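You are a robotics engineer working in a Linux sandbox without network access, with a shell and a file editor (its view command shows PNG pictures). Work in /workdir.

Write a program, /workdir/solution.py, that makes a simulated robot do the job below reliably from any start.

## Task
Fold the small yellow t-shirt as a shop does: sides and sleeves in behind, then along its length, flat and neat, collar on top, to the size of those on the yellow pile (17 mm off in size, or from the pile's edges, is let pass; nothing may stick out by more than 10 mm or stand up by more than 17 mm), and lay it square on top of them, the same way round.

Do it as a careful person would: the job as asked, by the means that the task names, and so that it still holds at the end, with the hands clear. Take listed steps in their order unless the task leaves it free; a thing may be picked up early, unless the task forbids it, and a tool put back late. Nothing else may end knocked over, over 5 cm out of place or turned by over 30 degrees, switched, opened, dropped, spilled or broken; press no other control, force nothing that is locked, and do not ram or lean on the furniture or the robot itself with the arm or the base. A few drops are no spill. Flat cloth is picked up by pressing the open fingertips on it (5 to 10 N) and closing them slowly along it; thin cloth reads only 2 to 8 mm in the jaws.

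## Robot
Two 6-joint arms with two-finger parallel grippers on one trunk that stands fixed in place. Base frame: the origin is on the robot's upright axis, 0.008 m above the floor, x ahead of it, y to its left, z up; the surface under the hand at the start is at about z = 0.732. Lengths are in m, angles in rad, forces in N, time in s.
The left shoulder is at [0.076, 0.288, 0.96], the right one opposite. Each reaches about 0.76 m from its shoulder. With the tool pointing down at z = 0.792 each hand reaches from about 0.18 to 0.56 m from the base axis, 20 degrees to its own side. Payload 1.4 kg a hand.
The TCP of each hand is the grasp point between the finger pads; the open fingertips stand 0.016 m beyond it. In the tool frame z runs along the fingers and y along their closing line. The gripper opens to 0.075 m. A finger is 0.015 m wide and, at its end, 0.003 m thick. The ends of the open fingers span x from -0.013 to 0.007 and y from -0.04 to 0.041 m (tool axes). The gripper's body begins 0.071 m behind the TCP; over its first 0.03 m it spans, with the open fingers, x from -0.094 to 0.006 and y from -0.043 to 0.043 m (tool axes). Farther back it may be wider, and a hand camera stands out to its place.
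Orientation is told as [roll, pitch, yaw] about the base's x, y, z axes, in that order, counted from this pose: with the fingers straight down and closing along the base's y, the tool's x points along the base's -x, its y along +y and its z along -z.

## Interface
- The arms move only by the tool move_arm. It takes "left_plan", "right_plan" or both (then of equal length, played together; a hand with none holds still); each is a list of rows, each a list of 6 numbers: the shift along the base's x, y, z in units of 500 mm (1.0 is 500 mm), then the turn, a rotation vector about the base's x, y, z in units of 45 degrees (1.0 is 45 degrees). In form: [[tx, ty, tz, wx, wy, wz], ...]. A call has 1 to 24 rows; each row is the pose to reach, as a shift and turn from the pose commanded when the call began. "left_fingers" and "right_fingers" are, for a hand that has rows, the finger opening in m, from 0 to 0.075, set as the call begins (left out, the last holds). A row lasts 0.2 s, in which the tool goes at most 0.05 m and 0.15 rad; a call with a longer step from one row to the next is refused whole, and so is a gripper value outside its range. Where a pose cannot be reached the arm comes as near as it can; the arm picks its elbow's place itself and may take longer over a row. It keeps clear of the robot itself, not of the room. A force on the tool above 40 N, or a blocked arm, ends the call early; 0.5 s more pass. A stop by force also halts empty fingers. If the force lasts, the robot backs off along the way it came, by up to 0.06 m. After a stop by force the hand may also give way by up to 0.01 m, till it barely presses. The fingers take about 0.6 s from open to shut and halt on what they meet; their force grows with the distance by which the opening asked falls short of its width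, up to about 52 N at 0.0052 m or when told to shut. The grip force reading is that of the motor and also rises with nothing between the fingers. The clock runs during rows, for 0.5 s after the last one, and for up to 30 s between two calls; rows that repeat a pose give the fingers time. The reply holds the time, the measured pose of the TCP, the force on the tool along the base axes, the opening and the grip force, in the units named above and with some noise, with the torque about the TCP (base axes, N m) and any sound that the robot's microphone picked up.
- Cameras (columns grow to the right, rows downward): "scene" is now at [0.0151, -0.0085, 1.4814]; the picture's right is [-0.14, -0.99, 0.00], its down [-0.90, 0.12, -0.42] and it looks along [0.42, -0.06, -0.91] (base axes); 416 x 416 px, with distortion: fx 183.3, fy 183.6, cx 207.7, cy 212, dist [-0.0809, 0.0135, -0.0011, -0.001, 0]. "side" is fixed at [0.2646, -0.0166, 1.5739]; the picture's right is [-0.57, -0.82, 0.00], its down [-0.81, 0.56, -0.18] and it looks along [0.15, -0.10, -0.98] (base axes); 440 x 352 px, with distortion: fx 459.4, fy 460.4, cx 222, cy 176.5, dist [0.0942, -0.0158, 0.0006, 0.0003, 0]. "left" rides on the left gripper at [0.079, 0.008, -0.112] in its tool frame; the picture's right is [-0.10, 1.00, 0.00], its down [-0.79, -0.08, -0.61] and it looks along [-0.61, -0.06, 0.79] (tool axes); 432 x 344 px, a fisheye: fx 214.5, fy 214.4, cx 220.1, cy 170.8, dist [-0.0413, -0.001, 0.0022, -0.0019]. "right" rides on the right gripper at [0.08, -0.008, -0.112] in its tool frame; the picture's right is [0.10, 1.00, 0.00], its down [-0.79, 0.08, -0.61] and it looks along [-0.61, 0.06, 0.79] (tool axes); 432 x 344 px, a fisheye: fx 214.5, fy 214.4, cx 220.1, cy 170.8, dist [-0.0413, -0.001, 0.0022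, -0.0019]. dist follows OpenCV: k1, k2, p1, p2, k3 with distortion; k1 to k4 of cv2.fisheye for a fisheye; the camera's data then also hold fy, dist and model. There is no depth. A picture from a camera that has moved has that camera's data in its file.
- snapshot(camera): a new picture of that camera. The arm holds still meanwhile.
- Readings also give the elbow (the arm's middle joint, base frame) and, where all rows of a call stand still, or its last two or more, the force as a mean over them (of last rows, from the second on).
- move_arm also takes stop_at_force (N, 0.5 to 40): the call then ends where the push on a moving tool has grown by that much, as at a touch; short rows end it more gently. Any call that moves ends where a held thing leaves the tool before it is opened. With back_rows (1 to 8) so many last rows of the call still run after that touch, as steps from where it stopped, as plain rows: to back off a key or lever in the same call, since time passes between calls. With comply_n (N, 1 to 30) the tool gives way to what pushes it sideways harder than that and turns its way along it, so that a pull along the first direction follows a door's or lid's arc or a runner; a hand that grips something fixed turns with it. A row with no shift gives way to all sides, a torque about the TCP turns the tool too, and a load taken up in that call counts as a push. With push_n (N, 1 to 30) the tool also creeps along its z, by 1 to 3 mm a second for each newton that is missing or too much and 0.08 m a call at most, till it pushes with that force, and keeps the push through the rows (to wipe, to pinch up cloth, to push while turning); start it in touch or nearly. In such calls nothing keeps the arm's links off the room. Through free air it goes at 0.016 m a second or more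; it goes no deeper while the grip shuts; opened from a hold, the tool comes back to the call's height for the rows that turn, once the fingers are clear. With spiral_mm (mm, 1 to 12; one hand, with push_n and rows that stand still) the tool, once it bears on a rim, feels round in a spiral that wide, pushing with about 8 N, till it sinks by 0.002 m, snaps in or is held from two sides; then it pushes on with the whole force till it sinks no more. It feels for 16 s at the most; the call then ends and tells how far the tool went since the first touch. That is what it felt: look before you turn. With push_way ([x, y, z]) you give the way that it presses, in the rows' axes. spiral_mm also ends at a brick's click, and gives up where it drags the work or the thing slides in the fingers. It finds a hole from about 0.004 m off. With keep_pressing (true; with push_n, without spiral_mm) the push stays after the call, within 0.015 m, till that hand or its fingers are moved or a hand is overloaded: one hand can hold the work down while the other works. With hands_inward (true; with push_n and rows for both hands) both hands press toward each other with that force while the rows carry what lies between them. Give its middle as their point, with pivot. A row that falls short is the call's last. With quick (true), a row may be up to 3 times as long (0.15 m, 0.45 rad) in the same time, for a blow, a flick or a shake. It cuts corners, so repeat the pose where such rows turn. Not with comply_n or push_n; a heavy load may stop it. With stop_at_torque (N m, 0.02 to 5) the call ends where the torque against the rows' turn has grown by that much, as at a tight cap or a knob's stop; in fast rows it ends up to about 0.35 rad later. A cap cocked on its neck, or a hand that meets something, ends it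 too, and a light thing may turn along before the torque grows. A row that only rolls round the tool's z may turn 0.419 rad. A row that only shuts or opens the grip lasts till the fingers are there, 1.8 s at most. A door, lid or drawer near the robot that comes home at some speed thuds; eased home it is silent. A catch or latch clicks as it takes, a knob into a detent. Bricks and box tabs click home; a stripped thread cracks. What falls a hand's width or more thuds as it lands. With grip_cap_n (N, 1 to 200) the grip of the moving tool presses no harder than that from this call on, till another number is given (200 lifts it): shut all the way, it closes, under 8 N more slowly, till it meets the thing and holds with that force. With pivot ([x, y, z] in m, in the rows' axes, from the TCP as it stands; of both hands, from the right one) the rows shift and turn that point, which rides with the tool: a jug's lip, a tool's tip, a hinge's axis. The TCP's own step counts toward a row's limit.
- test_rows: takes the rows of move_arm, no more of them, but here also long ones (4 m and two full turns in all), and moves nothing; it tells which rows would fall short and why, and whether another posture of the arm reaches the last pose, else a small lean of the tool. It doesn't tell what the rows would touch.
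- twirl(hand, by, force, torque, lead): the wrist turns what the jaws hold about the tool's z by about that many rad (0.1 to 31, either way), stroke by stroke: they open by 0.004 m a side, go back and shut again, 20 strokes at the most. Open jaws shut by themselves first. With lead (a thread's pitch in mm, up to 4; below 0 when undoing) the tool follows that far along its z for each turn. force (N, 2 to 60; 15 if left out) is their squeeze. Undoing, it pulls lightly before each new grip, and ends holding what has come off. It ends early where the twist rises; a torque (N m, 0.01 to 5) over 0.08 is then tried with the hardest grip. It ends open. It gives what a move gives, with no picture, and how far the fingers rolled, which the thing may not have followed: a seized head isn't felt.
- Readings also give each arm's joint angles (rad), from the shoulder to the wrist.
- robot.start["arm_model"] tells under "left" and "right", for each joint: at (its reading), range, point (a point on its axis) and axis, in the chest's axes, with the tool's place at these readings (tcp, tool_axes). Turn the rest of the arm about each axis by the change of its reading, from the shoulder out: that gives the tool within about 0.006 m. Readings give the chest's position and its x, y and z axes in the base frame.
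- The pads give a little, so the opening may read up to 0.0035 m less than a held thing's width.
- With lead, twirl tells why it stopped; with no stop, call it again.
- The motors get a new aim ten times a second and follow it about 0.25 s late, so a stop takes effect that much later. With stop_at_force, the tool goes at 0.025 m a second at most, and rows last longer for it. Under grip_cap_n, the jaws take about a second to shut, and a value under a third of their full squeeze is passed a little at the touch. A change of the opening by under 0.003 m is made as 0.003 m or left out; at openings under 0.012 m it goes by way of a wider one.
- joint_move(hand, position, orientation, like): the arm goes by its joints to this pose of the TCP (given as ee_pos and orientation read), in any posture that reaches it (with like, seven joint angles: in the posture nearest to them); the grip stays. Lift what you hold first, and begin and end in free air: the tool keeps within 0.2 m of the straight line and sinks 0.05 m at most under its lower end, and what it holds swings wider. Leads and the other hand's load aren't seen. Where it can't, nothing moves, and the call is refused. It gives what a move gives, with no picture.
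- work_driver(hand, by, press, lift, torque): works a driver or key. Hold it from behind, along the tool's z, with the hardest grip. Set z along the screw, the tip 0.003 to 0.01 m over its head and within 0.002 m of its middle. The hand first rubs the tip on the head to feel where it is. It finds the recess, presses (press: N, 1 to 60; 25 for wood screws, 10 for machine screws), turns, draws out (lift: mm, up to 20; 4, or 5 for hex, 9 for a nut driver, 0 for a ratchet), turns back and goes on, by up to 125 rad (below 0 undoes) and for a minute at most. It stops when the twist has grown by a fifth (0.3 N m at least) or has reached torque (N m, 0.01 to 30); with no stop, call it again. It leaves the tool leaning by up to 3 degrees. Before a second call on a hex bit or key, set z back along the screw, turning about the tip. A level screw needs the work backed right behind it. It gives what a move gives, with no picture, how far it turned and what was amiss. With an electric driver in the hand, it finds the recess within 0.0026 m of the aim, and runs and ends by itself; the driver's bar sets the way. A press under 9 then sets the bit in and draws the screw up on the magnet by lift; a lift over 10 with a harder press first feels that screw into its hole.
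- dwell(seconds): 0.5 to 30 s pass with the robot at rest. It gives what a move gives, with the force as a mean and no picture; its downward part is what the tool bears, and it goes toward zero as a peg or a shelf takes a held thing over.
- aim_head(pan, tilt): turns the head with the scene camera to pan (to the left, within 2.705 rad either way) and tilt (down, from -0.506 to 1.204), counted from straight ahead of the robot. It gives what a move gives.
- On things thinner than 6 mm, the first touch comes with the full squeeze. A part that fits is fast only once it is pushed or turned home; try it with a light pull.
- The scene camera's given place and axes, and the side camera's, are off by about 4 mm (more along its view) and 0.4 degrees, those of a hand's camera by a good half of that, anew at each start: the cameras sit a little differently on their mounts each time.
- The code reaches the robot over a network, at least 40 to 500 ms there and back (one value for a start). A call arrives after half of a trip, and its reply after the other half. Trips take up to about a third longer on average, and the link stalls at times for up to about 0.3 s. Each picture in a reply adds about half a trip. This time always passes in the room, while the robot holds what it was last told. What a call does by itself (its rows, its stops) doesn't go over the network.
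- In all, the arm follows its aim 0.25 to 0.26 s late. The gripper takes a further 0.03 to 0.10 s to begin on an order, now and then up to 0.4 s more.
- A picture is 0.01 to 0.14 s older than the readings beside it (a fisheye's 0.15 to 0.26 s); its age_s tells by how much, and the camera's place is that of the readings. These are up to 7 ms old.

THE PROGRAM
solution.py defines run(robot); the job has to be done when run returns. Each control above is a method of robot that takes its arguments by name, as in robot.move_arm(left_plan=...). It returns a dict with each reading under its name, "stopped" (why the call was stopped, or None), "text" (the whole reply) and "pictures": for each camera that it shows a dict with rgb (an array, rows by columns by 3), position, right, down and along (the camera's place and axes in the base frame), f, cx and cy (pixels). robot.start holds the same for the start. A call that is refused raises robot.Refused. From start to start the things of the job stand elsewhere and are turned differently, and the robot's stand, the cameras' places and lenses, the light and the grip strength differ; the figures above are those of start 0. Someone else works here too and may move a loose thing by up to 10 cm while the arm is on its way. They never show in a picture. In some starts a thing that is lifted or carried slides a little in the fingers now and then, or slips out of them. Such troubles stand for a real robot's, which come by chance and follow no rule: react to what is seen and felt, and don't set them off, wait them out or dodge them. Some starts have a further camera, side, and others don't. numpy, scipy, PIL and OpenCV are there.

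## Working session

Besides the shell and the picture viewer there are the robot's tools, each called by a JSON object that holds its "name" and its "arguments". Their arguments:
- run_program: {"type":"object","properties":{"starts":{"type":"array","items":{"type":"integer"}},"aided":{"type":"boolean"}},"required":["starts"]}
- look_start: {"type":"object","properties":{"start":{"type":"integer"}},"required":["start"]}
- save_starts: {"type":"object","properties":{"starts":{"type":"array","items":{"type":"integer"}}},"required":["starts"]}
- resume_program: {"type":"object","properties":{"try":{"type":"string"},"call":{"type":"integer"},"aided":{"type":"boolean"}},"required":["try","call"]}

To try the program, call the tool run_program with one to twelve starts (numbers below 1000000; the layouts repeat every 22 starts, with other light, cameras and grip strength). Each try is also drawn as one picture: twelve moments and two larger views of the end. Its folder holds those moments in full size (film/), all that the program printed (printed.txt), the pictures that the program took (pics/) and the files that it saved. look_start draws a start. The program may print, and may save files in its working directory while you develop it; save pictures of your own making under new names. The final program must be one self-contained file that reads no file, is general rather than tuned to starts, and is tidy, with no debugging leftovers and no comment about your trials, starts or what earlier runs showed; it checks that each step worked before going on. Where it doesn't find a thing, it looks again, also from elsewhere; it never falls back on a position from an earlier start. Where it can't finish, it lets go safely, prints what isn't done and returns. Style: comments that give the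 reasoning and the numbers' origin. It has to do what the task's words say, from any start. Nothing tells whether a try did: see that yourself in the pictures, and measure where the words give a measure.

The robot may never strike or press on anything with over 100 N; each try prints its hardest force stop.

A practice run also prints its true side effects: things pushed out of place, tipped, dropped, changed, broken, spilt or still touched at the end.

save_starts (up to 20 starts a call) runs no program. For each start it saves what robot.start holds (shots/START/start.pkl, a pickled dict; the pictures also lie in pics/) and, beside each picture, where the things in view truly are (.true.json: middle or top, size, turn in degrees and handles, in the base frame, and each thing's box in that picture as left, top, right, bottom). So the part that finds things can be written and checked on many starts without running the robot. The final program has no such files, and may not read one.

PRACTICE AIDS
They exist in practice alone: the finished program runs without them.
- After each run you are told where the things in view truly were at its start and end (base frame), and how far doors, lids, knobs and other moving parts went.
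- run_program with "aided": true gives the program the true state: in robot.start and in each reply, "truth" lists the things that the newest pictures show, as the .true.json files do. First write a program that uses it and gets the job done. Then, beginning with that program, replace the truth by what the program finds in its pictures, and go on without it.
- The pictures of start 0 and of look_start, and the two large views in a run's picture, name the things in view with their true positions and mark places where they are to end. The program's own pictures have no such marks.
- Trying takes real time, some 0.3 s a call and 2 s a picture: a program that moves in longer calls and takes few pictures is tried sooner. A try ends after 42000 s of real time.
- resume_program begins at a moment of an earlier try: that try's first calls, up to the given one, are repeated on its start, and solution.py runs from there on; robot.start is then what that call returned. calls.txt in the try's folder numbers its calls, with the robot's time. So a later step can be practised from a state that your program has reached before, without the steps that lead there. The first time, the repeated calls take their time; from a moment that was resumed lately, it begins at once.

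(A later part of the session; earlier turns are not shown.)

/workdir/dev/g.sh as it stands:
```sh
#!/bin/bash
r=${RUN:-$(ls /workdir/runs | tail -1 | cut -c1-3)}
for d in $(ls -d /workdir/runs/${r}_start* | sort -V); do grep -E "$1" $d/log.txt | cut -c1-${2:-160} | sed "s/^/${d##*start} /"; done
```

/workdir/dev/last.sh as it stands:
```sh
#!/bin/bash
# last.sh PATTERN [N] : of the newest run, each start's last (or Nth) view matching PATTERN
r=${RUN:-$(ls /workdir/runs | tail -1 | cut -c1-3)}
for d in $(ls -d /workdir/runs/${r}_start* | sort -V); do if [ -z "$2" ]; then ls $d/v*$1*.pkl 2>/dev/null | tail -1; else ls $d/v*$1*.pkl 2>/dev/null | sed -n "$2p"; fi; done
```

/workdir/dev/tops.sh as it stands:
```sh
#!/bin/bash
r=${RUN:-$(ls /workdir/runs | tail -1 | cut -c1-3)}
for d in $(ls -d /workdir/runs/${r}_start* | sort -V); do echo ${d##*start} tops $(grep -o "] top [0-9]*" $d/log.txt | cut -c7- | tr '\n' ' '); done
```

{"name": "run_program", "arguments": {"starts": [195,41,63,85,107,129,151,173], "aided": true}}

```text
start 195: the program ran to its end; ended at 141 s after 64 calls; force stops 0; side effects: none; picture: runs/014_start195/film.png
truly, at the start (base frame, m): small yellow t-shirt middle [0.449, -0.004, 0.737], its own corners (two of the hem, then the upper outer ends) [[0.207, -0.155, 0.737], [0.229, 0.178, 0.737], [0.58, 0.24, 0.738], [0.546, -0.263, 0.738]], the middle of its top edge [0.651, -0.017, 0.737], 100% lying open; folded yellow t-shirt middle [0.341, -0.481, 0.766], turned -123.0 degrees; folded yellow t-shirt middle [0.351, -0.478, 0.745], turned -126.0 degrees
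truly, at the end (base frame, m): small yellow t-shirt middle [0.335, -0.48, 0.796], its own corners (two of the hem, then the upper outer ends) [[0.414, -0.484, 0.779], [0.391, -0.518, 0.778], [0.395, -0.451, 0.801], [0.334, -0.554, 0.789]], the middle of its top edge [0.404, -0.548, 0.79], 23% lying open; folded yellow t-shirt middle [0.341, -0.481, 0.766], turned -123.0 degrees; folded yellow t-shirt middle [0.351, -0.478, 0.745], turned -126.0 degrees

start 41: the program ran to its end; ended at 124 s after 64 calls; force stops 0; side effects: none; picture: runs/014_start41/film.png
truly, at the start (base frame, m): small yellow t-shirt middle [0.449, -0.004, 0.751], its own corners (two of the hem, then the upper outer ends) [[0.207, -0.155, 0.75], [0.229, 0.178, 0.751], [0.58, 0.24, 0.751], [0.546, -0.263, 0.751]], the middle of its top edge [0.651, -0.017, 0.75], 100% lying open; folded yellow t-shirt middle [0.341, -0.481, 0.78], turned -123.0 degrees; folded yellow t-shirt middle [0.351, -0.478, 0.759], turned -126.0 degrees
truly, at the end (base frame, m): small yellow t-shirt middle [0.32, -0.472, 0.809], its own corners (two of the hem, then the upper outer ends) [[0.426, -0.488, 0.797], [0.347, -0.534, 0.804], [0.385, -0.44, 0.814], [0.311, -0.548, 0.819]], the middle of its top edge [0.409, -0.527, 0.792], 25% lying open; folded yellow t-shirt middle [0.341, -0.481, 0.78], turned -123.0 degrees; folded yellow t-shirt middle [0.351, -0.478, 0.759], turned -126.0 degrees

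start 63: the program ran to its end; ended at 117 s after 64 calls; force stops 0; side effects: none; picture: runs/014_start63/film.png
truly, at the start (base frame, m): small yellow t-shirt middle [0.449, -0.004, 0.745], its own corners (two of the hem, then the upper outer ends) [[0.207, -0.155, 0.744], [0.229, 0.178, 0.745], [0.58, 0.24, 0.745], [0.546, -0.263, 0.745]], the middle of its top edge [0.651, -0.017, 0.744], 100% lying open; folded yellow t-shirt middle [0.341, -0.481, 0.774], turned -123.0 degrees; folded yellow t-shirt middle [0.351, -0.478, 0.752], turned -126.0 degrees
truly, at the end (base frame, m): small yellow t-shirt middle [0.32, -0.477, 0.802], its own corners (two of the hem, then the upper outer ends) [[0.444, -0.467, 0.794], [0.362, -0.551, 0.791], [0.378, -0.424, 0.799], [0.308, -0.549, 0.809]], the middle of its top edge [0.404, -0.547, 0.789], 25% lying open; folded yellow t-shirt middle [0.341, -0.481, 0.774], turned -123.0 degrees; folded yellow t-shirt middle [0.351, -0.478, 0.752], turned -126.0 degrees

start 85: the program ran to its end; ended at 125 s after 64 calls; force stops 0; side effects: none; picture: runs/014_start85/film.png
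truly, at the start (base frame, m): small yellow t-shirt middle [0.449, -0.004, 0.741], its own corners (two of the hem, then the upper outer ends) [[0.207, -0.155, 0.741], [0.229, 0.178, 0.741], [0.58, 0.24, 0.742], [0.546, -0.263, 0.742]], the middle of its top edge [0.651, -0.017, 0.741], 100% lying open; folded yellow t-shirt middle [0.341, -0.481, 0.77], turned -123.0 degrees; folded yellow t-shirt middle [0.351, -0.478, 0.749], turned -126.0 degrees
truly, at the end (base frame, m): small yellow t-shirt middle [0.336, -0.482, 0.799], its own corners (two of the hem, then the upper outer ends) [[0.464, -0.463, 0.779], [0.373, -0.539, 0.782], [0.399, -0.458, 0.789], [0.316, -0.525, 0.8]], the middle of its top edge [0.412, -0.536, 0.783], 26% lying open; folded yellow t-shirt middle [0.341, -0.481, 0.77], turned -123.0 degrees; folded yellow t-shirt middle [0.351, -0.478, 0.749], turned -126.0 degrees

start 107: the program ran to its end; ended at 115 s after 64 calls; force stops 0; side effects: none; picture: runs/014_start107/film.png
truly, at the start (base frame, m): small yellow t-shirt middle [0.449, -0.004, 0.738], its own corners (two of the hem, then the upper outer ends) [[0.207, -0.155, 0.737], [0.229, 0.178, 0.737], [0.58, 0.24, 0.738], [0.546, -0.263, 0.738]], the middle of its top edge [0.651, -0.017, 0.737], 100% lying open; folded yellow t-shirt middle [0.341, -0.481, 0.766], turned -123.0 degrees; folded yellow t-shirt middle [0.351, -0.478, 0.745], turned -126.0 degrees
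truly, at the end (base frame, m): small yellow t-shirt middle [0.33, -0.472, 0.796], its own corners (two of the hem, then the upper outer ends) [[0.415, -0.49, 0.794], [0.362, -0.529, 0.778], [0.393, -0.443, 0.803], [0.329, -0.533, 0.795]], the middle of its top edge [0.412, -0.52, 0.778], 25% lying open; folded yellow t-shirt middle [0.341, -0.481, 0.766], turned -123.0 degrees; folded yellow t-shirt middle [0.351, -0.478, 0.745], turned -126.0 degrees

start 129: the program ran to its end; ended at 127 s after 64 calls; force stops 0; side effects: none; picture: runs/014_start129/film.png
truly, at the start (base frame, m): small yellow t-shirt middle [0.449, -0.004, 0.75], its own corners (two of the hem, then the upper outer ends) [[0.207, -0.155, 0.75], [0.229, 0.178, 0.75], [0.58, 0.24, 0.751], [0.546, -0.263, 0.75]], the middle of its top edge [0.651, -0.017, 0.75], 100% lying open; folded yellow t-shirt middle [0.341, -0.481, 0.779], turned -123.0 degrees; folded yellow t-shirt middle [0.351, -0.478, 0.758], turned -126.0 degrees
truly, at the end (base frame, m): small yellow t-shirt middle [0.33, -0.471, 0.809], its own corners (two of the hem, then the upper outer ends) [[0.473, -0.478, 0.783], [0.394, -0.528, 0.791], [0.353, -0.445, 0.814], [0.322, -0.504, 0.812]], the middle of its top edge [0.409, -0.524, 0.794], 25% lying open; folded yellow t-shirt middle [0.341, -0.481, 0.779], turned -123.0 degrees; folded yellow t-shirt middle [0.351, -0.478, 0.758], turned -126.0 degrees

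start 151: the program ran to its end; ended at 121 s after 64 calls; force stops 0; side effects: none; picture: runs/014_start151/film.png
truly, at the start (base frame, m): small yellow t-shirt middle [0.449, -0.004, 0.752], its own corners (two of the hem, then the upper outer ends) [[0.207, -0.155, 0.752], [0.229, 0.178, 0.752], [0.58, 0.24, 0.753], [0.546, -0.263, 0.752]], the middle of its top edge [0.651, -0.017, 0.751], 100% lying open; folded yellow t-shirt middle [0.341, -0.481, 0.781], turned -123.0 degrees; folded yellow t-shirt middle [0.351, -0.478, 0.76], turned -126.0 degrees
truly, at the end (base frame, m): small yellow t-shirt middle [0.334, -0.479, 0.813], its own corners (two of the hem, then the upper outer ends) [[0.422, -0.482, 0.803], [0.376, -0.534, 0.793], [0.401, -0.46, 0.82], [0.349, -0.537, 0.816]], the middle of its top edge [0.411, -0.516, 0.793], 23% lying open; folded yellow t-shirt middle [0.341, -0.481, 0.781], turned -123.0 degrees; folded yellow t-shirt middle [0.351, -0.478, 0.76], turned -126.0 degrees

start 173: the program ran to its end; ended at 130 s after 64 calls; force stops 0; side effects: none; picture: runs/014_start173/film.png
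truly, at the start (base frame, m): small yellow t-shirt middle [0.449, -0.004, 0.739], its own corners (two of the hem, then the upper outer ends) [[0.207, -0.155, 0.739], [0.229, 0.178, 0.739], [0.58, 0.24, 0.74], [0.546, -0.263, 0.74]], the middle of its top edge [0.651, -0.017, 0.739], 100% lying open; folded yellow t-shirt middle [0.341, -0.481, 0.768], turned -123.0 degrees; folded yellow t-shirt middle [0.351, -0.478, 0.747], turned -126.0 degrees
truly, at the end (base frame, m): small yellow t-shirt middle [0.316, -0.475, 0.796], its own corners (two of the hem, then the upper outer ends) [[0.418, -0.51, 0.791], [0.361, -0.544, 0.796], [0.386, -0.425, 0.791], [0.303, -0.539, 0.8]], the middle of its top edge [0.398, -0.542, 0.78], 24% lying open; folded yellow t-shirt middle [0.341, -0.481, 0.768], turned -123.0 degrees; folded yellow t-shirt middle [0.351, -0.478, 0.747], turned -126.0 degrees
```

```bash
cd /workdir; dev/g.sh "RES (len|place)" 220 | sed -E "s/\{[^}]*\}//; s/hand out of reach, approached as far as the arm can//"; dev/tops.sh; W=220 C=8 python3 dev/vw.py $(dev/last.sh side_strip) $(dev/last.sh side_lpark) $(dev/last.sh scene_done)
```

```text
41 RES len  gap [2.0, 3.0] w [179. 184.] fold 0.23   
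41 RES place  gap 4.3 
63 RES len  gap [2.0, 3.2] w [180. 177.] fold 0.233   
63 RES place  gap 4.0 
85 RES len  gap [2.1, 2.1] w [168. 231.] fold 0.228   
85 RES place  gap 3.2 
107 RES len  gap [2.2, 2.2] w [184. 172.] fold 0.23   
107 RES place  gap 3.7 right : row 1 (row 1: the arm would meet the robot's body; short by 0.009 m and 0.07 rad)
129 RES len  gap [1.9, 1.9] w [194. 213.] fold 0.236   
129 RES place  gap 3.4 right : row 1 (row 1: the arm would meet the robot's body; short by 0.012 m and 0.07 rad)
151 RES len  gap [2.2, 2.5] w [184. 208.] fold 0.234   
151 RES place  gap 3.7 
173 RES len  gap [2.2, 3.7] w [166. 179.] fold 0.234   
173 RES place  gap 6.7 right : row 2 (row 2: the arm would meet the robot's body; short by 0.007 m and 0.07 rad)
195 RES len  gap [2.4, 2.8] w [190. 196.] fold 0.238   
195 RES place  gap 3.2 right : row 2 (row 2: the arm would meet the robot's body; short by 0.009 m and 0.087 rad)
41 tops 29 30 189 43 46
63 tops 29 38 189 53 42
85 tops 33 33 180 69 51
107 tops 32 44 189 50 43
129 tops 35 34 194 44 46
151 tops 34 34 194 40 53
173 tops 31 32 186 42 42
195 tops 30 36 193 36 46
```

View /tmp/a.png

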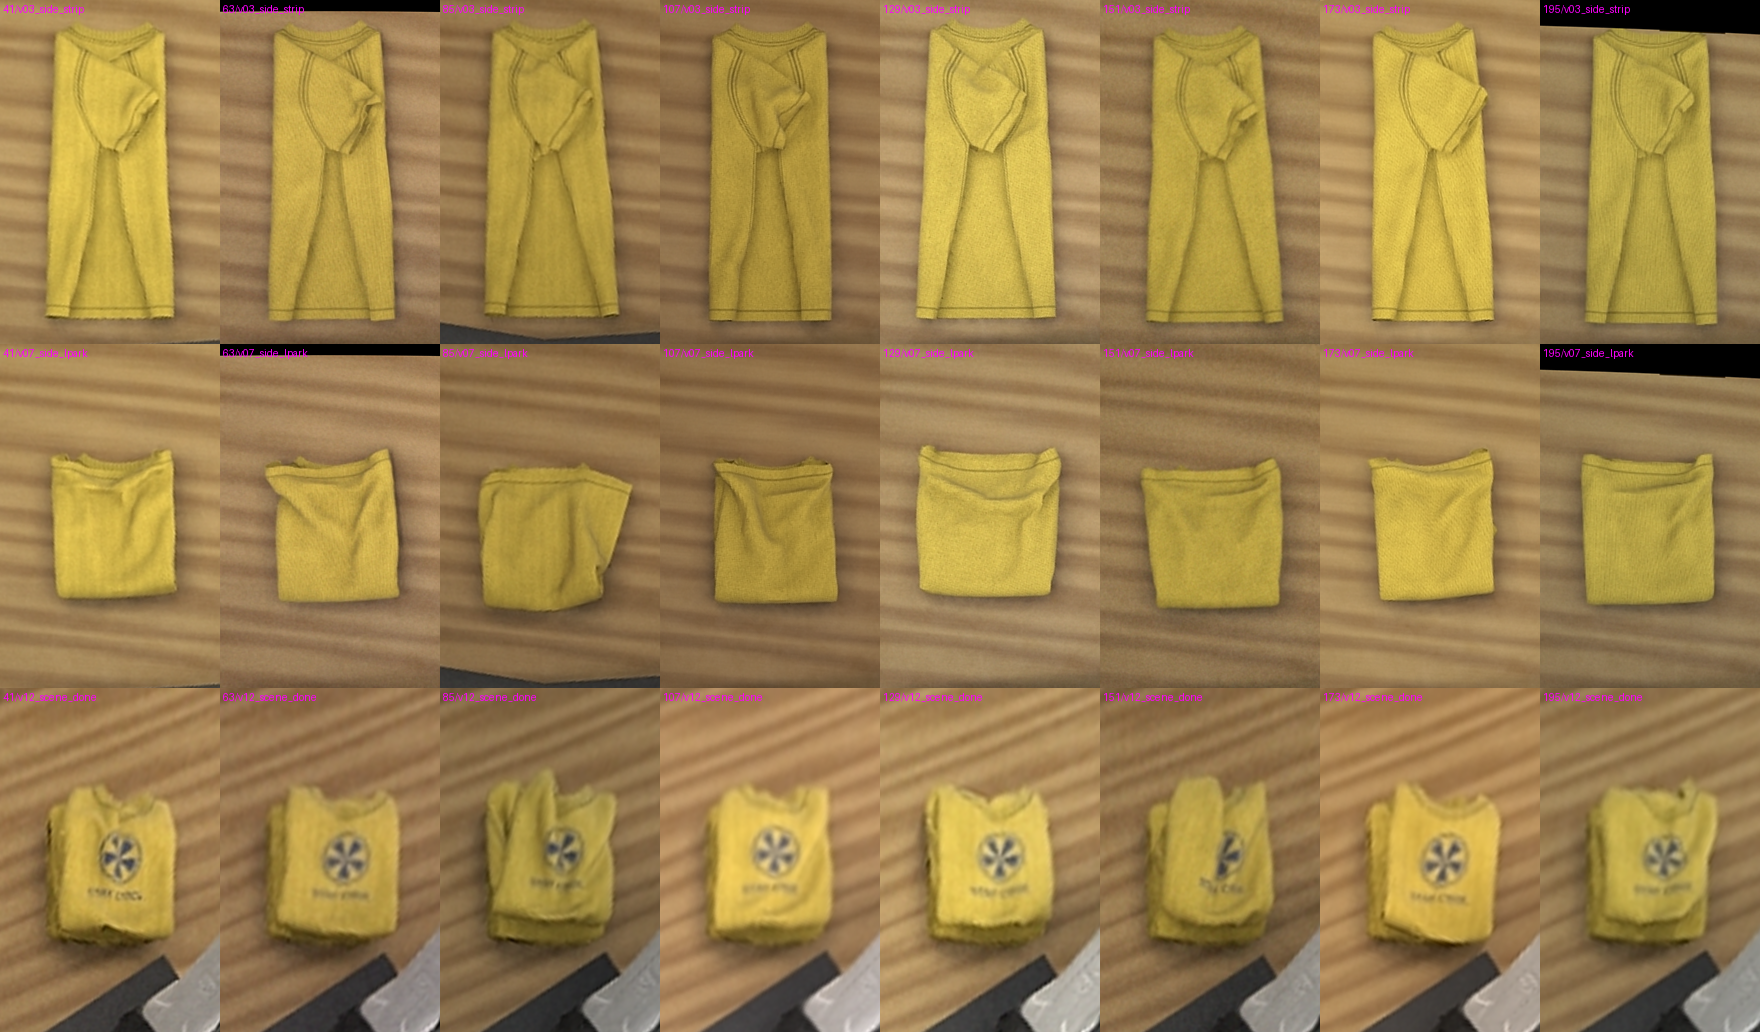

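```bash
cd /workdir && ls . src dev runs | head -120 && cat src/a_geom.py src/b_vision.py
```

```text
.:
dev
pics
runs
shots
solution.py
src
start0
state

dev:
base.py
calan.py
calan2.py
calan3.py
caltest.py
cam.py
col.py
colfit.py
dbg.py
e1.py
e2.py
e3.py
e4.py
e5.py
e6.py
g.sh
hooks.py
kin.py
kin0.py
last.sh
lay.py
mk.sh
mont.py
p1.py
p2.py
tips.py
tmpl.py
tops.sh
v.py
vw.py

runs:
003_start2
004_start4
006_start13
006_start19
006_start4
006_start41
006_start63
006_start8
007_start107
007_start129
007_start19
007_start41
007_start63
007_start85
008_start129
009_start19
009_start6
010_start107
010_start129
010_start151
010_start173
010_start19
010_start41
010_start63
010_start85
011_start107
011_start129
011_start151
011_start173
011_start19
011_start195
011_start217
011_start239
011_start261
011_start41
011_start63
011_start85
012_start107
012_start129
012_start151
012_start173
012_start195
012_start41
012_start63
012_start85
013_start107
013_start129
013_start151
013_start173
013_start195
013_start41
013_start63
013_start85
014_start107
014_start129
014_start151
014_start173
014_start195
014_start41
014_start63
014_start85

src:
a_geom.py
b_vision.py
c_rig.py
d_cal.py
import cv2
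import numpy as np
from scipy.ndimage import map_coordinates
from scipy.spatial.transform import Rotation


class Trouble(Exception):
    """A step failed in a way that the program cannot put right."""


# ---------------------------------------------------------------------------
# Geometry and the arms' kinematics
# ---------------------------------------------------------------------------

HANDS = ("left", "right")
SIDE = {"left": 1.0, "right": -1.0}
OTHER = {"left": "right", "right": "left"}
UP = np.array([0.0, 0.0, 1.0])
DOWN = np.diag([-1.0, 1.0, -1.0])       # the tool's axes at orientation [0, 0, 0]
TIP = np.array([0.001, 0.0, 0.016])     # between the fingers' pointed ends, in tool axes

# Lengths and ranges are those of arm_model, written for the six moving joints:
# swing, shoulder, elbow, wrist pitch, wrist yaw, roll.
UPPER_ARM, FOREARM, WRIST = 0.264, np.array([0.245, 0.0, 0.06]), 0.074
HAND = np.array([0.1663, 0.0, -0.044])
FLANGE = np.array([[0.0, 0.0, 1.0], [0.0, 1.0, 0.0], [-1.0, 0.0, 0.0]])
JOINT_LOW = np.array([-2.5, -1.536, 0.035, -1.536, -1.536, -2.059])
JOINT_HIGH = np.array([2.5, 2.059, 3.054, 1.536, 1.536, 2.059])


def rot_x(a):
    c, s = np.cos(a), np.sin(a)
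    return np.array([[1, 0, 0], [0, c, -s], [0, s, c]])


def rot_y(a):
    c, s = np.cos(a), np.sin(a)
    return np.array([[c, 0, s], [0, 1, 0], [-s, 0, c]])


def rot_z(a):
    c, s = np.cos(a), np.sin(a)
    return np.array([[c, -s, 0], [s, c, 0], [0, 0, 1]])


def rot(vector):
    return cv2.Rodrigues(np.asarray(vector, float))[0]


def rot_vector(matrix):
    return Rotation.from_matrix(matrix).as_rotvec()


def unit(v):
    return v / np.linalg.norm(v, axis=-1, keepdims=True).clip(1e-12)


def wrap(angle):
    return (angle + np.pi) % (2 * np.pi) - np.pi


def best_fit(misfit, x, outlier=np.inf, rounds=5):
    """Gauss-Newton least squares in which misfits beyond outlier count for little."""
    x = np.array(x, float)
    for _ in range(rounds):
        r = misfit(x)
        slope = np.stack([(misfit(x + step) - r) / 1e-6 for step in 1e-6 * np.eye(len(x))], 1)
        weight = 1 / np.sqrt(1 + (r / outlier) ** 2)
        x = x - np.linalg.lstsq(slope * weight[:, None], r * weight, rcond=1e-6)[0]
    return x, misfit(x)


def shoulder(hand):
    return np.array([0.06, 0.3 * SIDE[hand], 0.96])


def forward(hand, q):
    """The arm's joints (shoulder, elbow, wrist pitch, wrist centre), TCP and tool axes."""
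    swing = rot_z(q[0])
    upper = swing @ rot_y(q[1])
    fore = upper @ rot_y(q[2] - np.pi / 2)
    wrist = fore @ rot_y(q[3])
    flange = wrist @ rot_z(q[4]) @ rot_x(q[5])
    joints = shoulder(hand) + np.cumsum(
        [0.02 * swing[:, 0], UPPER_ARM * upper[:, 2], fore @ FOREARM, WRIST * wrist[:, 0]], axis=0)
    return joints, joints[3] + flange @ HAND, flange @ FLANGE


def inverse(hand, tcp, axes):
    """Joint angles for a TCP pose, and the margin (rad) to the nearest limit; below 0: out of reach."""
    flange = axes @ FLANGE.T
    centre = tcp - flange @ HAND - shoulder(hand)
    swing = np.arctan2(centre[1], centre[0])
    m = rot_z(-swing) @ flange
    pitch = np.arctan2(-m[2, 0], m[0, 0])
    out = np.hypot(centre[0], centre[1]) - 0.02 - WRIST * np.cos(pitch)
    up = centre[2] + WRIST * np.sin(pitch)
    fore, span = np.hypot(FOREARM[0], FOREARM[2]), np.hypot(out, up)
    bend = np.arccos(np.clip((span**2 - UPPER_ARM**2 - fore**2) / (2 * UPPER_ARM * fore), -1, 1))
    lift = np.arctan2(out, up) - np.arctan2(fore * np.sin(bend), UPPER_ARM + fore * np.cos(bend))
    elbow = bend + np.arctan2(FOREARM[2], FOREARM[0])
    q = np.array([swing, lift, elbow, pitch - lift - elbow + np.pi / 2,
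                  np.arcsin(np.clip(m[1, 0], -1, 1)), np.arctan2(-m[1, 2], m[1, 1])])
    # A centimetre short of the stretched arm counts like 0.1 rad short of a stop.
    return q, min((q - JOINT_LOW).min(), (JOINT_HIGH - q).min(), 10 * (UPPER_ARM + fore - span))


class Frame:
    """A thing's place on the table: u runs toward its collar, v to the left of that, w up."""

    def __init__(self, x, y, z, yaw):
        self.origin, self.yaw, self.axes = np.array([x, y, z], float), yaw, rot_z(yaw)

    def at(self, u, v, w=0.0):
        return self.origin + np.stack(np.broadcast_arrays(u, v, w), -1) @ self.axes.T

    def local(self, points):
        return (points - self.origin) @ self.axes

    def moved(self, u, v, turn=0.0, w=0.0):
        return Frame(*self.at(u, v, w), self.yaw + turn)


# ---------------------------------------------------------------------------
# Pictures
# ---------------------------------------------------------------------------

# The flat shirt's pattern (u from the hem, v from the middle; measured in a picture
# from above): hem corner, armpit, the cuff's two ends, shoulder seam, collar.
HALF_PATTERN = [(-0.002, 0.167), (0.259, 0.168), (0.247, 0.204), (0.338, 0.262), (0.352, 0.246),
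                (0.393, 0.176), (0.406, 0.149), (0.437, 0.071), (0.451, 0.054), (0.438, 0.031)]
PATTERN = np.array(HALF_PATTERN + [(0.4345, 0.0)] + [(u, -v) for u, v in HALF_PATTERN[::-1]])
CLOTH_EDGE = 0.003      # height of the flat shirt's visible edge over the table


def outline_points(polygon, step=0.008):
    """Points along a clockwise polygon, and its outward normals there."""
    points, normals = [], []
    for a, b in zip(polygon, np.roll(polygon, -1, 0)):
        count = max(1, int(np.linalg.norm(b - a) / step))
        along = unit(b - a)
        points += [a + (b - a) * (k + 0.5) / count for k in range(count)]
        normals += [(-along[1], along[0])] * count
    return np.array(points), np.array(normals)


class View:
    """A picture, its camera's pose (columns of axes: right, down, along) and its colour classes."""

    def __init__(self, picture):
        self.lens = picture
        self.rgb = np.asarray(picture["rgb"], np.float32)
        self.told = (np.array(picture["position"], float),
                     np.array([picture[k] for k in ("right", "down", "along")], float).T)
        self.pose = self.told
        # Logarithms make the measures blind to brightness; the offset calms dark, grainy pixels.
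        red, green, blue = np.moveaxis(np.log(cv2.GaussianBlur(self.rgb, (0, 0), 0.6) + 12), -1, 0)
        self.warmth = red - blue                # cloth and wood; not the grey robot or room
        tint = 2 * green - red - blue           # cloth about 0.63, wood about 0.15
        warm = tint[self.warmth > 0.35]
        cloth, wood = warm[warm > 0.4], warm[warm <= 0.4]
        level = (np.median(cloth) + np.median(wood)) / 2 if min(len(cloth), len(wood)) > 300 else 0.4
        self.yellow = tint - level              # above 0 on yellow cloth

    def project(self, points, pose=None):
        """Pixel (column, row) of each point; far outside the picture where the lens can't see it."""
        position, axes = pose or self.pose
        x, y, z = np.moveaxis((points - position) @ axes, -1, 0)
        k = self.lens["dist"]
        radius = np.hypot(x, y).clip(1e-9)
        angle = np.arctan2(radius, z)
        if self.lens["model"] == "fisheye":
            t = angle**2
            scale = angle * (1 + t * (k[0] + t * (k[1] + t * (k[2] + t * k[3])))) / radius
            col, row, seen = x * scale, y * scale, angle < 1.35
        else:
            a, b = x / z.clip(0.02), y / z.clip(0.02)
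            t = a * a + b * b
            scale = 1 + t * (k[0] + t * (k[1] + t * k[4]))
            col = a * scale + 2 * k[2] * a * b + k[3] * (t + 2 * a * a)
            row = b * scale + k[2] * (t + 2 * b * b) + 2 * k[3] * a * b
            seen = angle < 1.08
        pixels = np.stack([self.lens["f"] * col + self.lens["cx"], self.lens["fy"] * row + self.lens["cy"]], -1)
        return np.where(seen[..., None], pixels, -1e3)

    @staticmethod
    def sample(image, pixels, outside=np.nan):
        return map_coordinates(image, [pixels[..., 1], pixels[..., 0]], order=1, cval=outside)

    def classes(self, points):
        """+1 where a point shows yellow cloth, -1 where it shows the table, 0 where it is hidden."""
        pixels = self.project(points)
        yellow, warm = self.sample(self.yellow, pixels, -1.0), self.sample(self.warmth, pixels, 0.0)
        return np.where(yellow > 0, 1.0, np.where(warm > 0.35, -1.0, 0.0))

    def edges(self, points, normals, reach):
        """Look across a predicted outline, reach pixels each way, for where cloth gives way to table.

        Returns the points that have such an edge, the edge's pixels and its normals in the picture.
        """
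        pixels = self.project(points)
        along = self.project(points + 0.001 * np.cross(UP, normals)) - pixels
        across = unit(along[:, ::-1] * [-1, 1])
        across *= np.sign(np.sum((self.project(points + 0.001 * normals) - pixels) * across, 1))[:, None]
        steps = np.arange(-reach, reach + 0.1, 0.5)
        line = self.sample(self.yellow, pixels[:, None] + steps[:, None] * across[:, None])
        cost = np.where((line[:, :-1] > 0) & (line[:, 1:] <= 0), abs(steps[:-1]), np.inf)
        found = pixels + (steps[cost.argmin(1)] + 0.25)[:, None] * across
        good = np.isfinite(cost.min(1)) & (self.sample(self.warmth, found + 3 * across, 0.0) > 0.35)
        good &= (self.sample(self.yellow, found + 3 * across) < 0) & (self.sample(self.yellow, found - 3 * across) > 0)
        points, found, across = points[good], found[good], across[good]
        # Blur mixes colours linearly, so the share of cloth colour summed across the edge
        # places it to a fraction of a pixel however sharp the camera is.
        steps = np.linspace(-2.5, 2.5, 11)
        line = self.sample(self.rgb @ np.float32([-1, 2, -1]), found[:, None] + steps[:, None] * across[:, None], 0.0)
        share = ((line - line[:, -1:]) / (line[:, :1] - line[:, -1:]).clip(1.0)).clip(-0.2, 1.2)
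        return points, found + (0.5 * share.sum(1) - 2.75)[:, None] * across, across

    def trace(self, frame, a, b, height, reach=9):
        """The cloth's edge (u, v) near the line from a to b, with the table to that line's left."""
        share = np.linspace(0, 1, 2 + int(np.linalg.norm(np.subtract(b, a)) / 0.005))[:, None]
        points = frame.at(*(a + share * np.subtract(b, a)).T, height)
        normal = unit(np.cross(UP, points[-1] - points[0]))
        points, found, across = self.edges(points, np.tile(normal, (len(points), 1)), reach)
        for _ in range(2):
            pixels = self.project(points)
            per_metre = np.sum((self.project(points + 0.001 * normal) - pixels) * across, 1) / 0.001
            points = points + (np.sum((found - pixels) * across, 1) / per_metre)[:, None] * normal
        return frame.local(points)[:, :2]


def on_table(frame, polygon, height):
    """A polygon's outline points and normals, laid out in a frame."""
    points, normals = outline_points(polygon)
    return frame.at(*points.T, height), frame.at(*normals.T) - frame.origin


def fit_outline(view, polygon, frame, height, reaches=(8, 4, 3)):
    """Shift and turn a frame until the polygon lies on the cloth's edges. Also the share that does."""
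    total = len(outline_points(polygon)[0])
    for reach in reaches:
        points, found, across = view.edges(*on_table(frame, polygon, height), reach)
        if len(points) < 0.2 * total:
            return frame, 0.0
        local, z = frame.local(points), frame.origin[2]

        def misfit(x):
            return np.sum((view.project(Frame(x[0], x[1], z, x[2]).at(*local.T)) - found) * across, 1)

        x, rest = best_fit(misfit, [*frame.origin[:2], frame.yaw], outlier=reach / 4)
        frame = Frame(x[0], x[1], z, x[2])
    return frame, np.sum(abs(rest) < 1.0) / total


def search_shirt(view, table):
    """Try the pattern at every place and turn on the table; returns the best frame and its fit."""
    cell, middle, half = 0.008, 0.225, 44       # the pattern fits in 44 cells round its middle
    xs, ys = np.arange(-0.2, 1.25, cell), np.arange(-1.1, 1.1, cell)
    seen = view.classes(Frame(0, 0, table, 0).at(xs[:, None], ys, CLOTH_EDGE)).astype(np.float32)
    best = (-np.inf,)
    for yaw in np.radians(np.arange(-180, 180, 5)):
        corners = (PATTERN - [middle, 0]) @ rot_z(yaw)[:2, :2].T / cell + half
        inside = cv2.fillPoly(np.zeros((2 * half + 1,) * 2, np.float32), [np.int32(corners[:, ::-1].round())], 1.0)
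        score = cv2.matchTemplate(seen, 2 * inside - cv2.dilate(inside, np.ones((7, 7))), cv2.TM_CCORR)
        i, j = np.unravel_index(score.argmax(), score.shape)
        best = max(best, (score[i, j], xs[i + half], ys[j + half], yaw))
    _, x, y, yaw = best
    return fit_outline(view, PATTERN, Frame(x - middle * np.cos(yaw), y - middle * np.sin(yaw), table, yaw), CLOTH_EDGE)


# ---------------------------------------------------------------------------
# Calibration
# ---------------------------------------------------------------------------

class Calibration:
    """Turns readings into true poses.

    The hands lie up to 2 cm and 6 degrees from where they are read, too much for pinching an edge.
    The flat shirt is a target of known shape that all cameras see, so one fit over a dozen pictures
    ties the head camera, both arms and the table together.
    """

    # Expected size of each error (m, rad). The camera mounts' are from the robot's description.
    HEAD_SPREAD = [0.004, 0.004, 0.006] + [0.007] * 3
    ARM_SPREAD = ([0.0025] * 3 + [0.005] * 3                    # the hand camera's mount
                  + [0.02, 0.005, 0.005, 0.01, 0.02]            # the arm's mount: shift and tilt
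                  + [0.01, 0.03, 0.02, 0.07, 0.04, 0.05]        # the joints' zeros
                  + [0.02])                                     # the wrist's sag under the hand

    def __init__(self):
        self.table = 0.738      # "about 0.732", give or take a centimetre: only a first guess
        self.errors = {"scene": np.zeros(6), "left": np.zeros(18), "right": np.zeros(18)}
        self.fingertips = []

    def true_pose(self, hand, tcp, axes, errors=None):
        """Where the TCP and tool axes are when they read so."""
        e = self.errors[hand] if errors is None else errors
        q = inverse(hand, tcp, axes)[0]
        _, model_tcp, model_axes = forward(hand, q)
        sag = e[17] * np.sin(q[4]) * np.cos(q[1] + q[2] + q[3])
        _, true_tcp, true_axes = forward(hand, q + e[11:17] + [0, 0, 0, 0, sag, 0])
        tilt = rot([e[9], e[10], 0.0])
        true_tcp = shoulder(hand) + e[6:9] + tilt @ (true_tcp - shoulder(hand))
        return tcp + true_tcp - model_tcp, tilt @ true_axes @ model_axes.T @ axes

    def command(self, hand, tip, axes):
        """The TCP pose to command so that the fingertips truly come to this pose."""
        goal = tip - axes @ TIP
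        tcp, ask = goal, axes
        for _ in range(3):
            true_tcp, true_axes = self.true_pose(hand, tcp, ask)
            tcp, ask = tcp + goal - true_tcp, ask @ true_axes.T @ axes
        return tcp, rot(rot_vector(ask))

    def camera_pose(self, camera, view, reading, errors=None):
        e = self.errors[camera] if errors is None else errors
        position, axes = view.told
        if camera in HANDS:
            true_tcp, true_axes = self.true_pose(camera, *reading, e)
            turn = true_axes @ reading[1].T
            position, axes = true_tcp + turn @ (position - reading[0]), turn @ axes
        return position + axes @ e[:3], axes @ rot(e[3:6])

    def note_fingertips(self, hand, view, reading):
        """Find the open fingers' dark ends in their camera's picture: they tell how it sits on the hand."""
        # The points of the two ends that stand highest in the picture, in tool axes.
        ends = reading[0] + np.array([[0.008, -0.0385, 0.0127], [0.008, 0.0385, 0.0127]]) @ reading[1].T
        found = []
        for col, row in view.project(ends, view.told).astype(int) - 16:
            patch = cv2.resize(view.rgb[row:row + 33, col:col + 33, 0], None, fx=4, fy=4, interpolation=cv2.INTER_CUBIC)
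            dark = patch < (np.median(patch) + np.percentile(patch, 3)) / 2
            _, labels, stats, _ = cv2.connectedComponentsWithStats(np.uint8(dark))
            rows, cols = np.nonzero(labels == 1 + stats[1:, cv2.CC_STAT_AREA].argmax())
            if rows.min() == 0 or dark.mean() > 0.35:       # something else that is dark lies behind it
                return
            found.append([col + cols[rows < rows.min() + 6].mean() / 4 - 0.375, row + rows.min() / 4 - 0.5])
        self.fingertips.append((hand, view, ends, np.array(found)))

    @staticmethod
    def match(view, shirt):
        """Move one camera freely until the pattern lies on the shirt; returns the edges found, or None."""
        points, normals = on_table(shirt, PATTERN, CLOTH_EDGE)
        position, axes = view.pose
        rim = np.stack([points - 0.012 * normals, points + 0.012 * normals])
        best = (-np.inf,)
        for a in np.arange(-0.2, 0.21, 0.025):
            for b in np.arange(-0.2, 0.21, 0.025):
                view.pose = position, axes @ rot([a, b, 0.0])
                inner, outer = view.classes(rim)
                best = max(best, (inner.sum() - outer.sum() - 50 * np.hypot(a, b), a, b))

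        def pose(x):
            return position + x[:3], axes @ rot(x[3:])

        x = np.array([0, 0, 0, best[1], best[2], 0.0])
        for reach in (16, 12, 8, 5, 3):
            view.pose = pose(x)
            seen, found, across = view.edges(points, normals, reach)
            if len(seen) < 50:
                return None

            def misfit(x):
                return np.append(np.sum((view.project(seen, pose(x)) - found) * across, 1), x[:3] / 0.02)

            x, rest = best_fit(misfit, x, outlier=reach / 4)
        close = abs(rest[:-3]) < 1.5
        return (shirt.local(seen[close]), found[close], across[close]) if close.mean() > 0.75 else None

    def solve(self, shots, shirt):
        """Fit all errors and the shirt's place to shots of (camera, view, reading, edges)."""
        parts = {"scene": slice(4, 10), "left": slice(10, 28), "right": slice(28, 46)}
        spread = np.array(self.HEAD_SPREAD + 2 * self.ARM_SPREAD)

        def misfit(x):
            frame, rows = Frame(*x[:4]), []
            for camera, view, reading, (local, found, across) in shots:
                pose = self.camera_pose(camera, view, reading, x[parts[camera]])
                # The head is stiff; a hand's pictures also carry the play in its joints.
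                weight = 2.0 if camera == "scene" else 0.4
                rows.append(weight * np.sum((view.project(frame.at(*local.T), pose) - found) * across, 1))
            for hand, view, ends, found in self.fingertips:
                e, (position, axes) = x[parts[hand]], view.told
                rows.append((view.project(ends, (position + axes @ e[:3], axes @ rot(e[3:6]))) - found).ravel())
            return np.concatenate(rows + [x[4:] / spread])

        start = np.concatenate([shirt.origin, [shirt.yaw]] + [self.errors[c] for c in parts])
        x, rest = best_fit(misfit, start, rounds=3)
        self.errors = {camera: x[part] for camera, part in parts.items()}
        self.table = x[2]
        return Frame(*x[:4]), np.sqrt(np.mean(rest**2))
```

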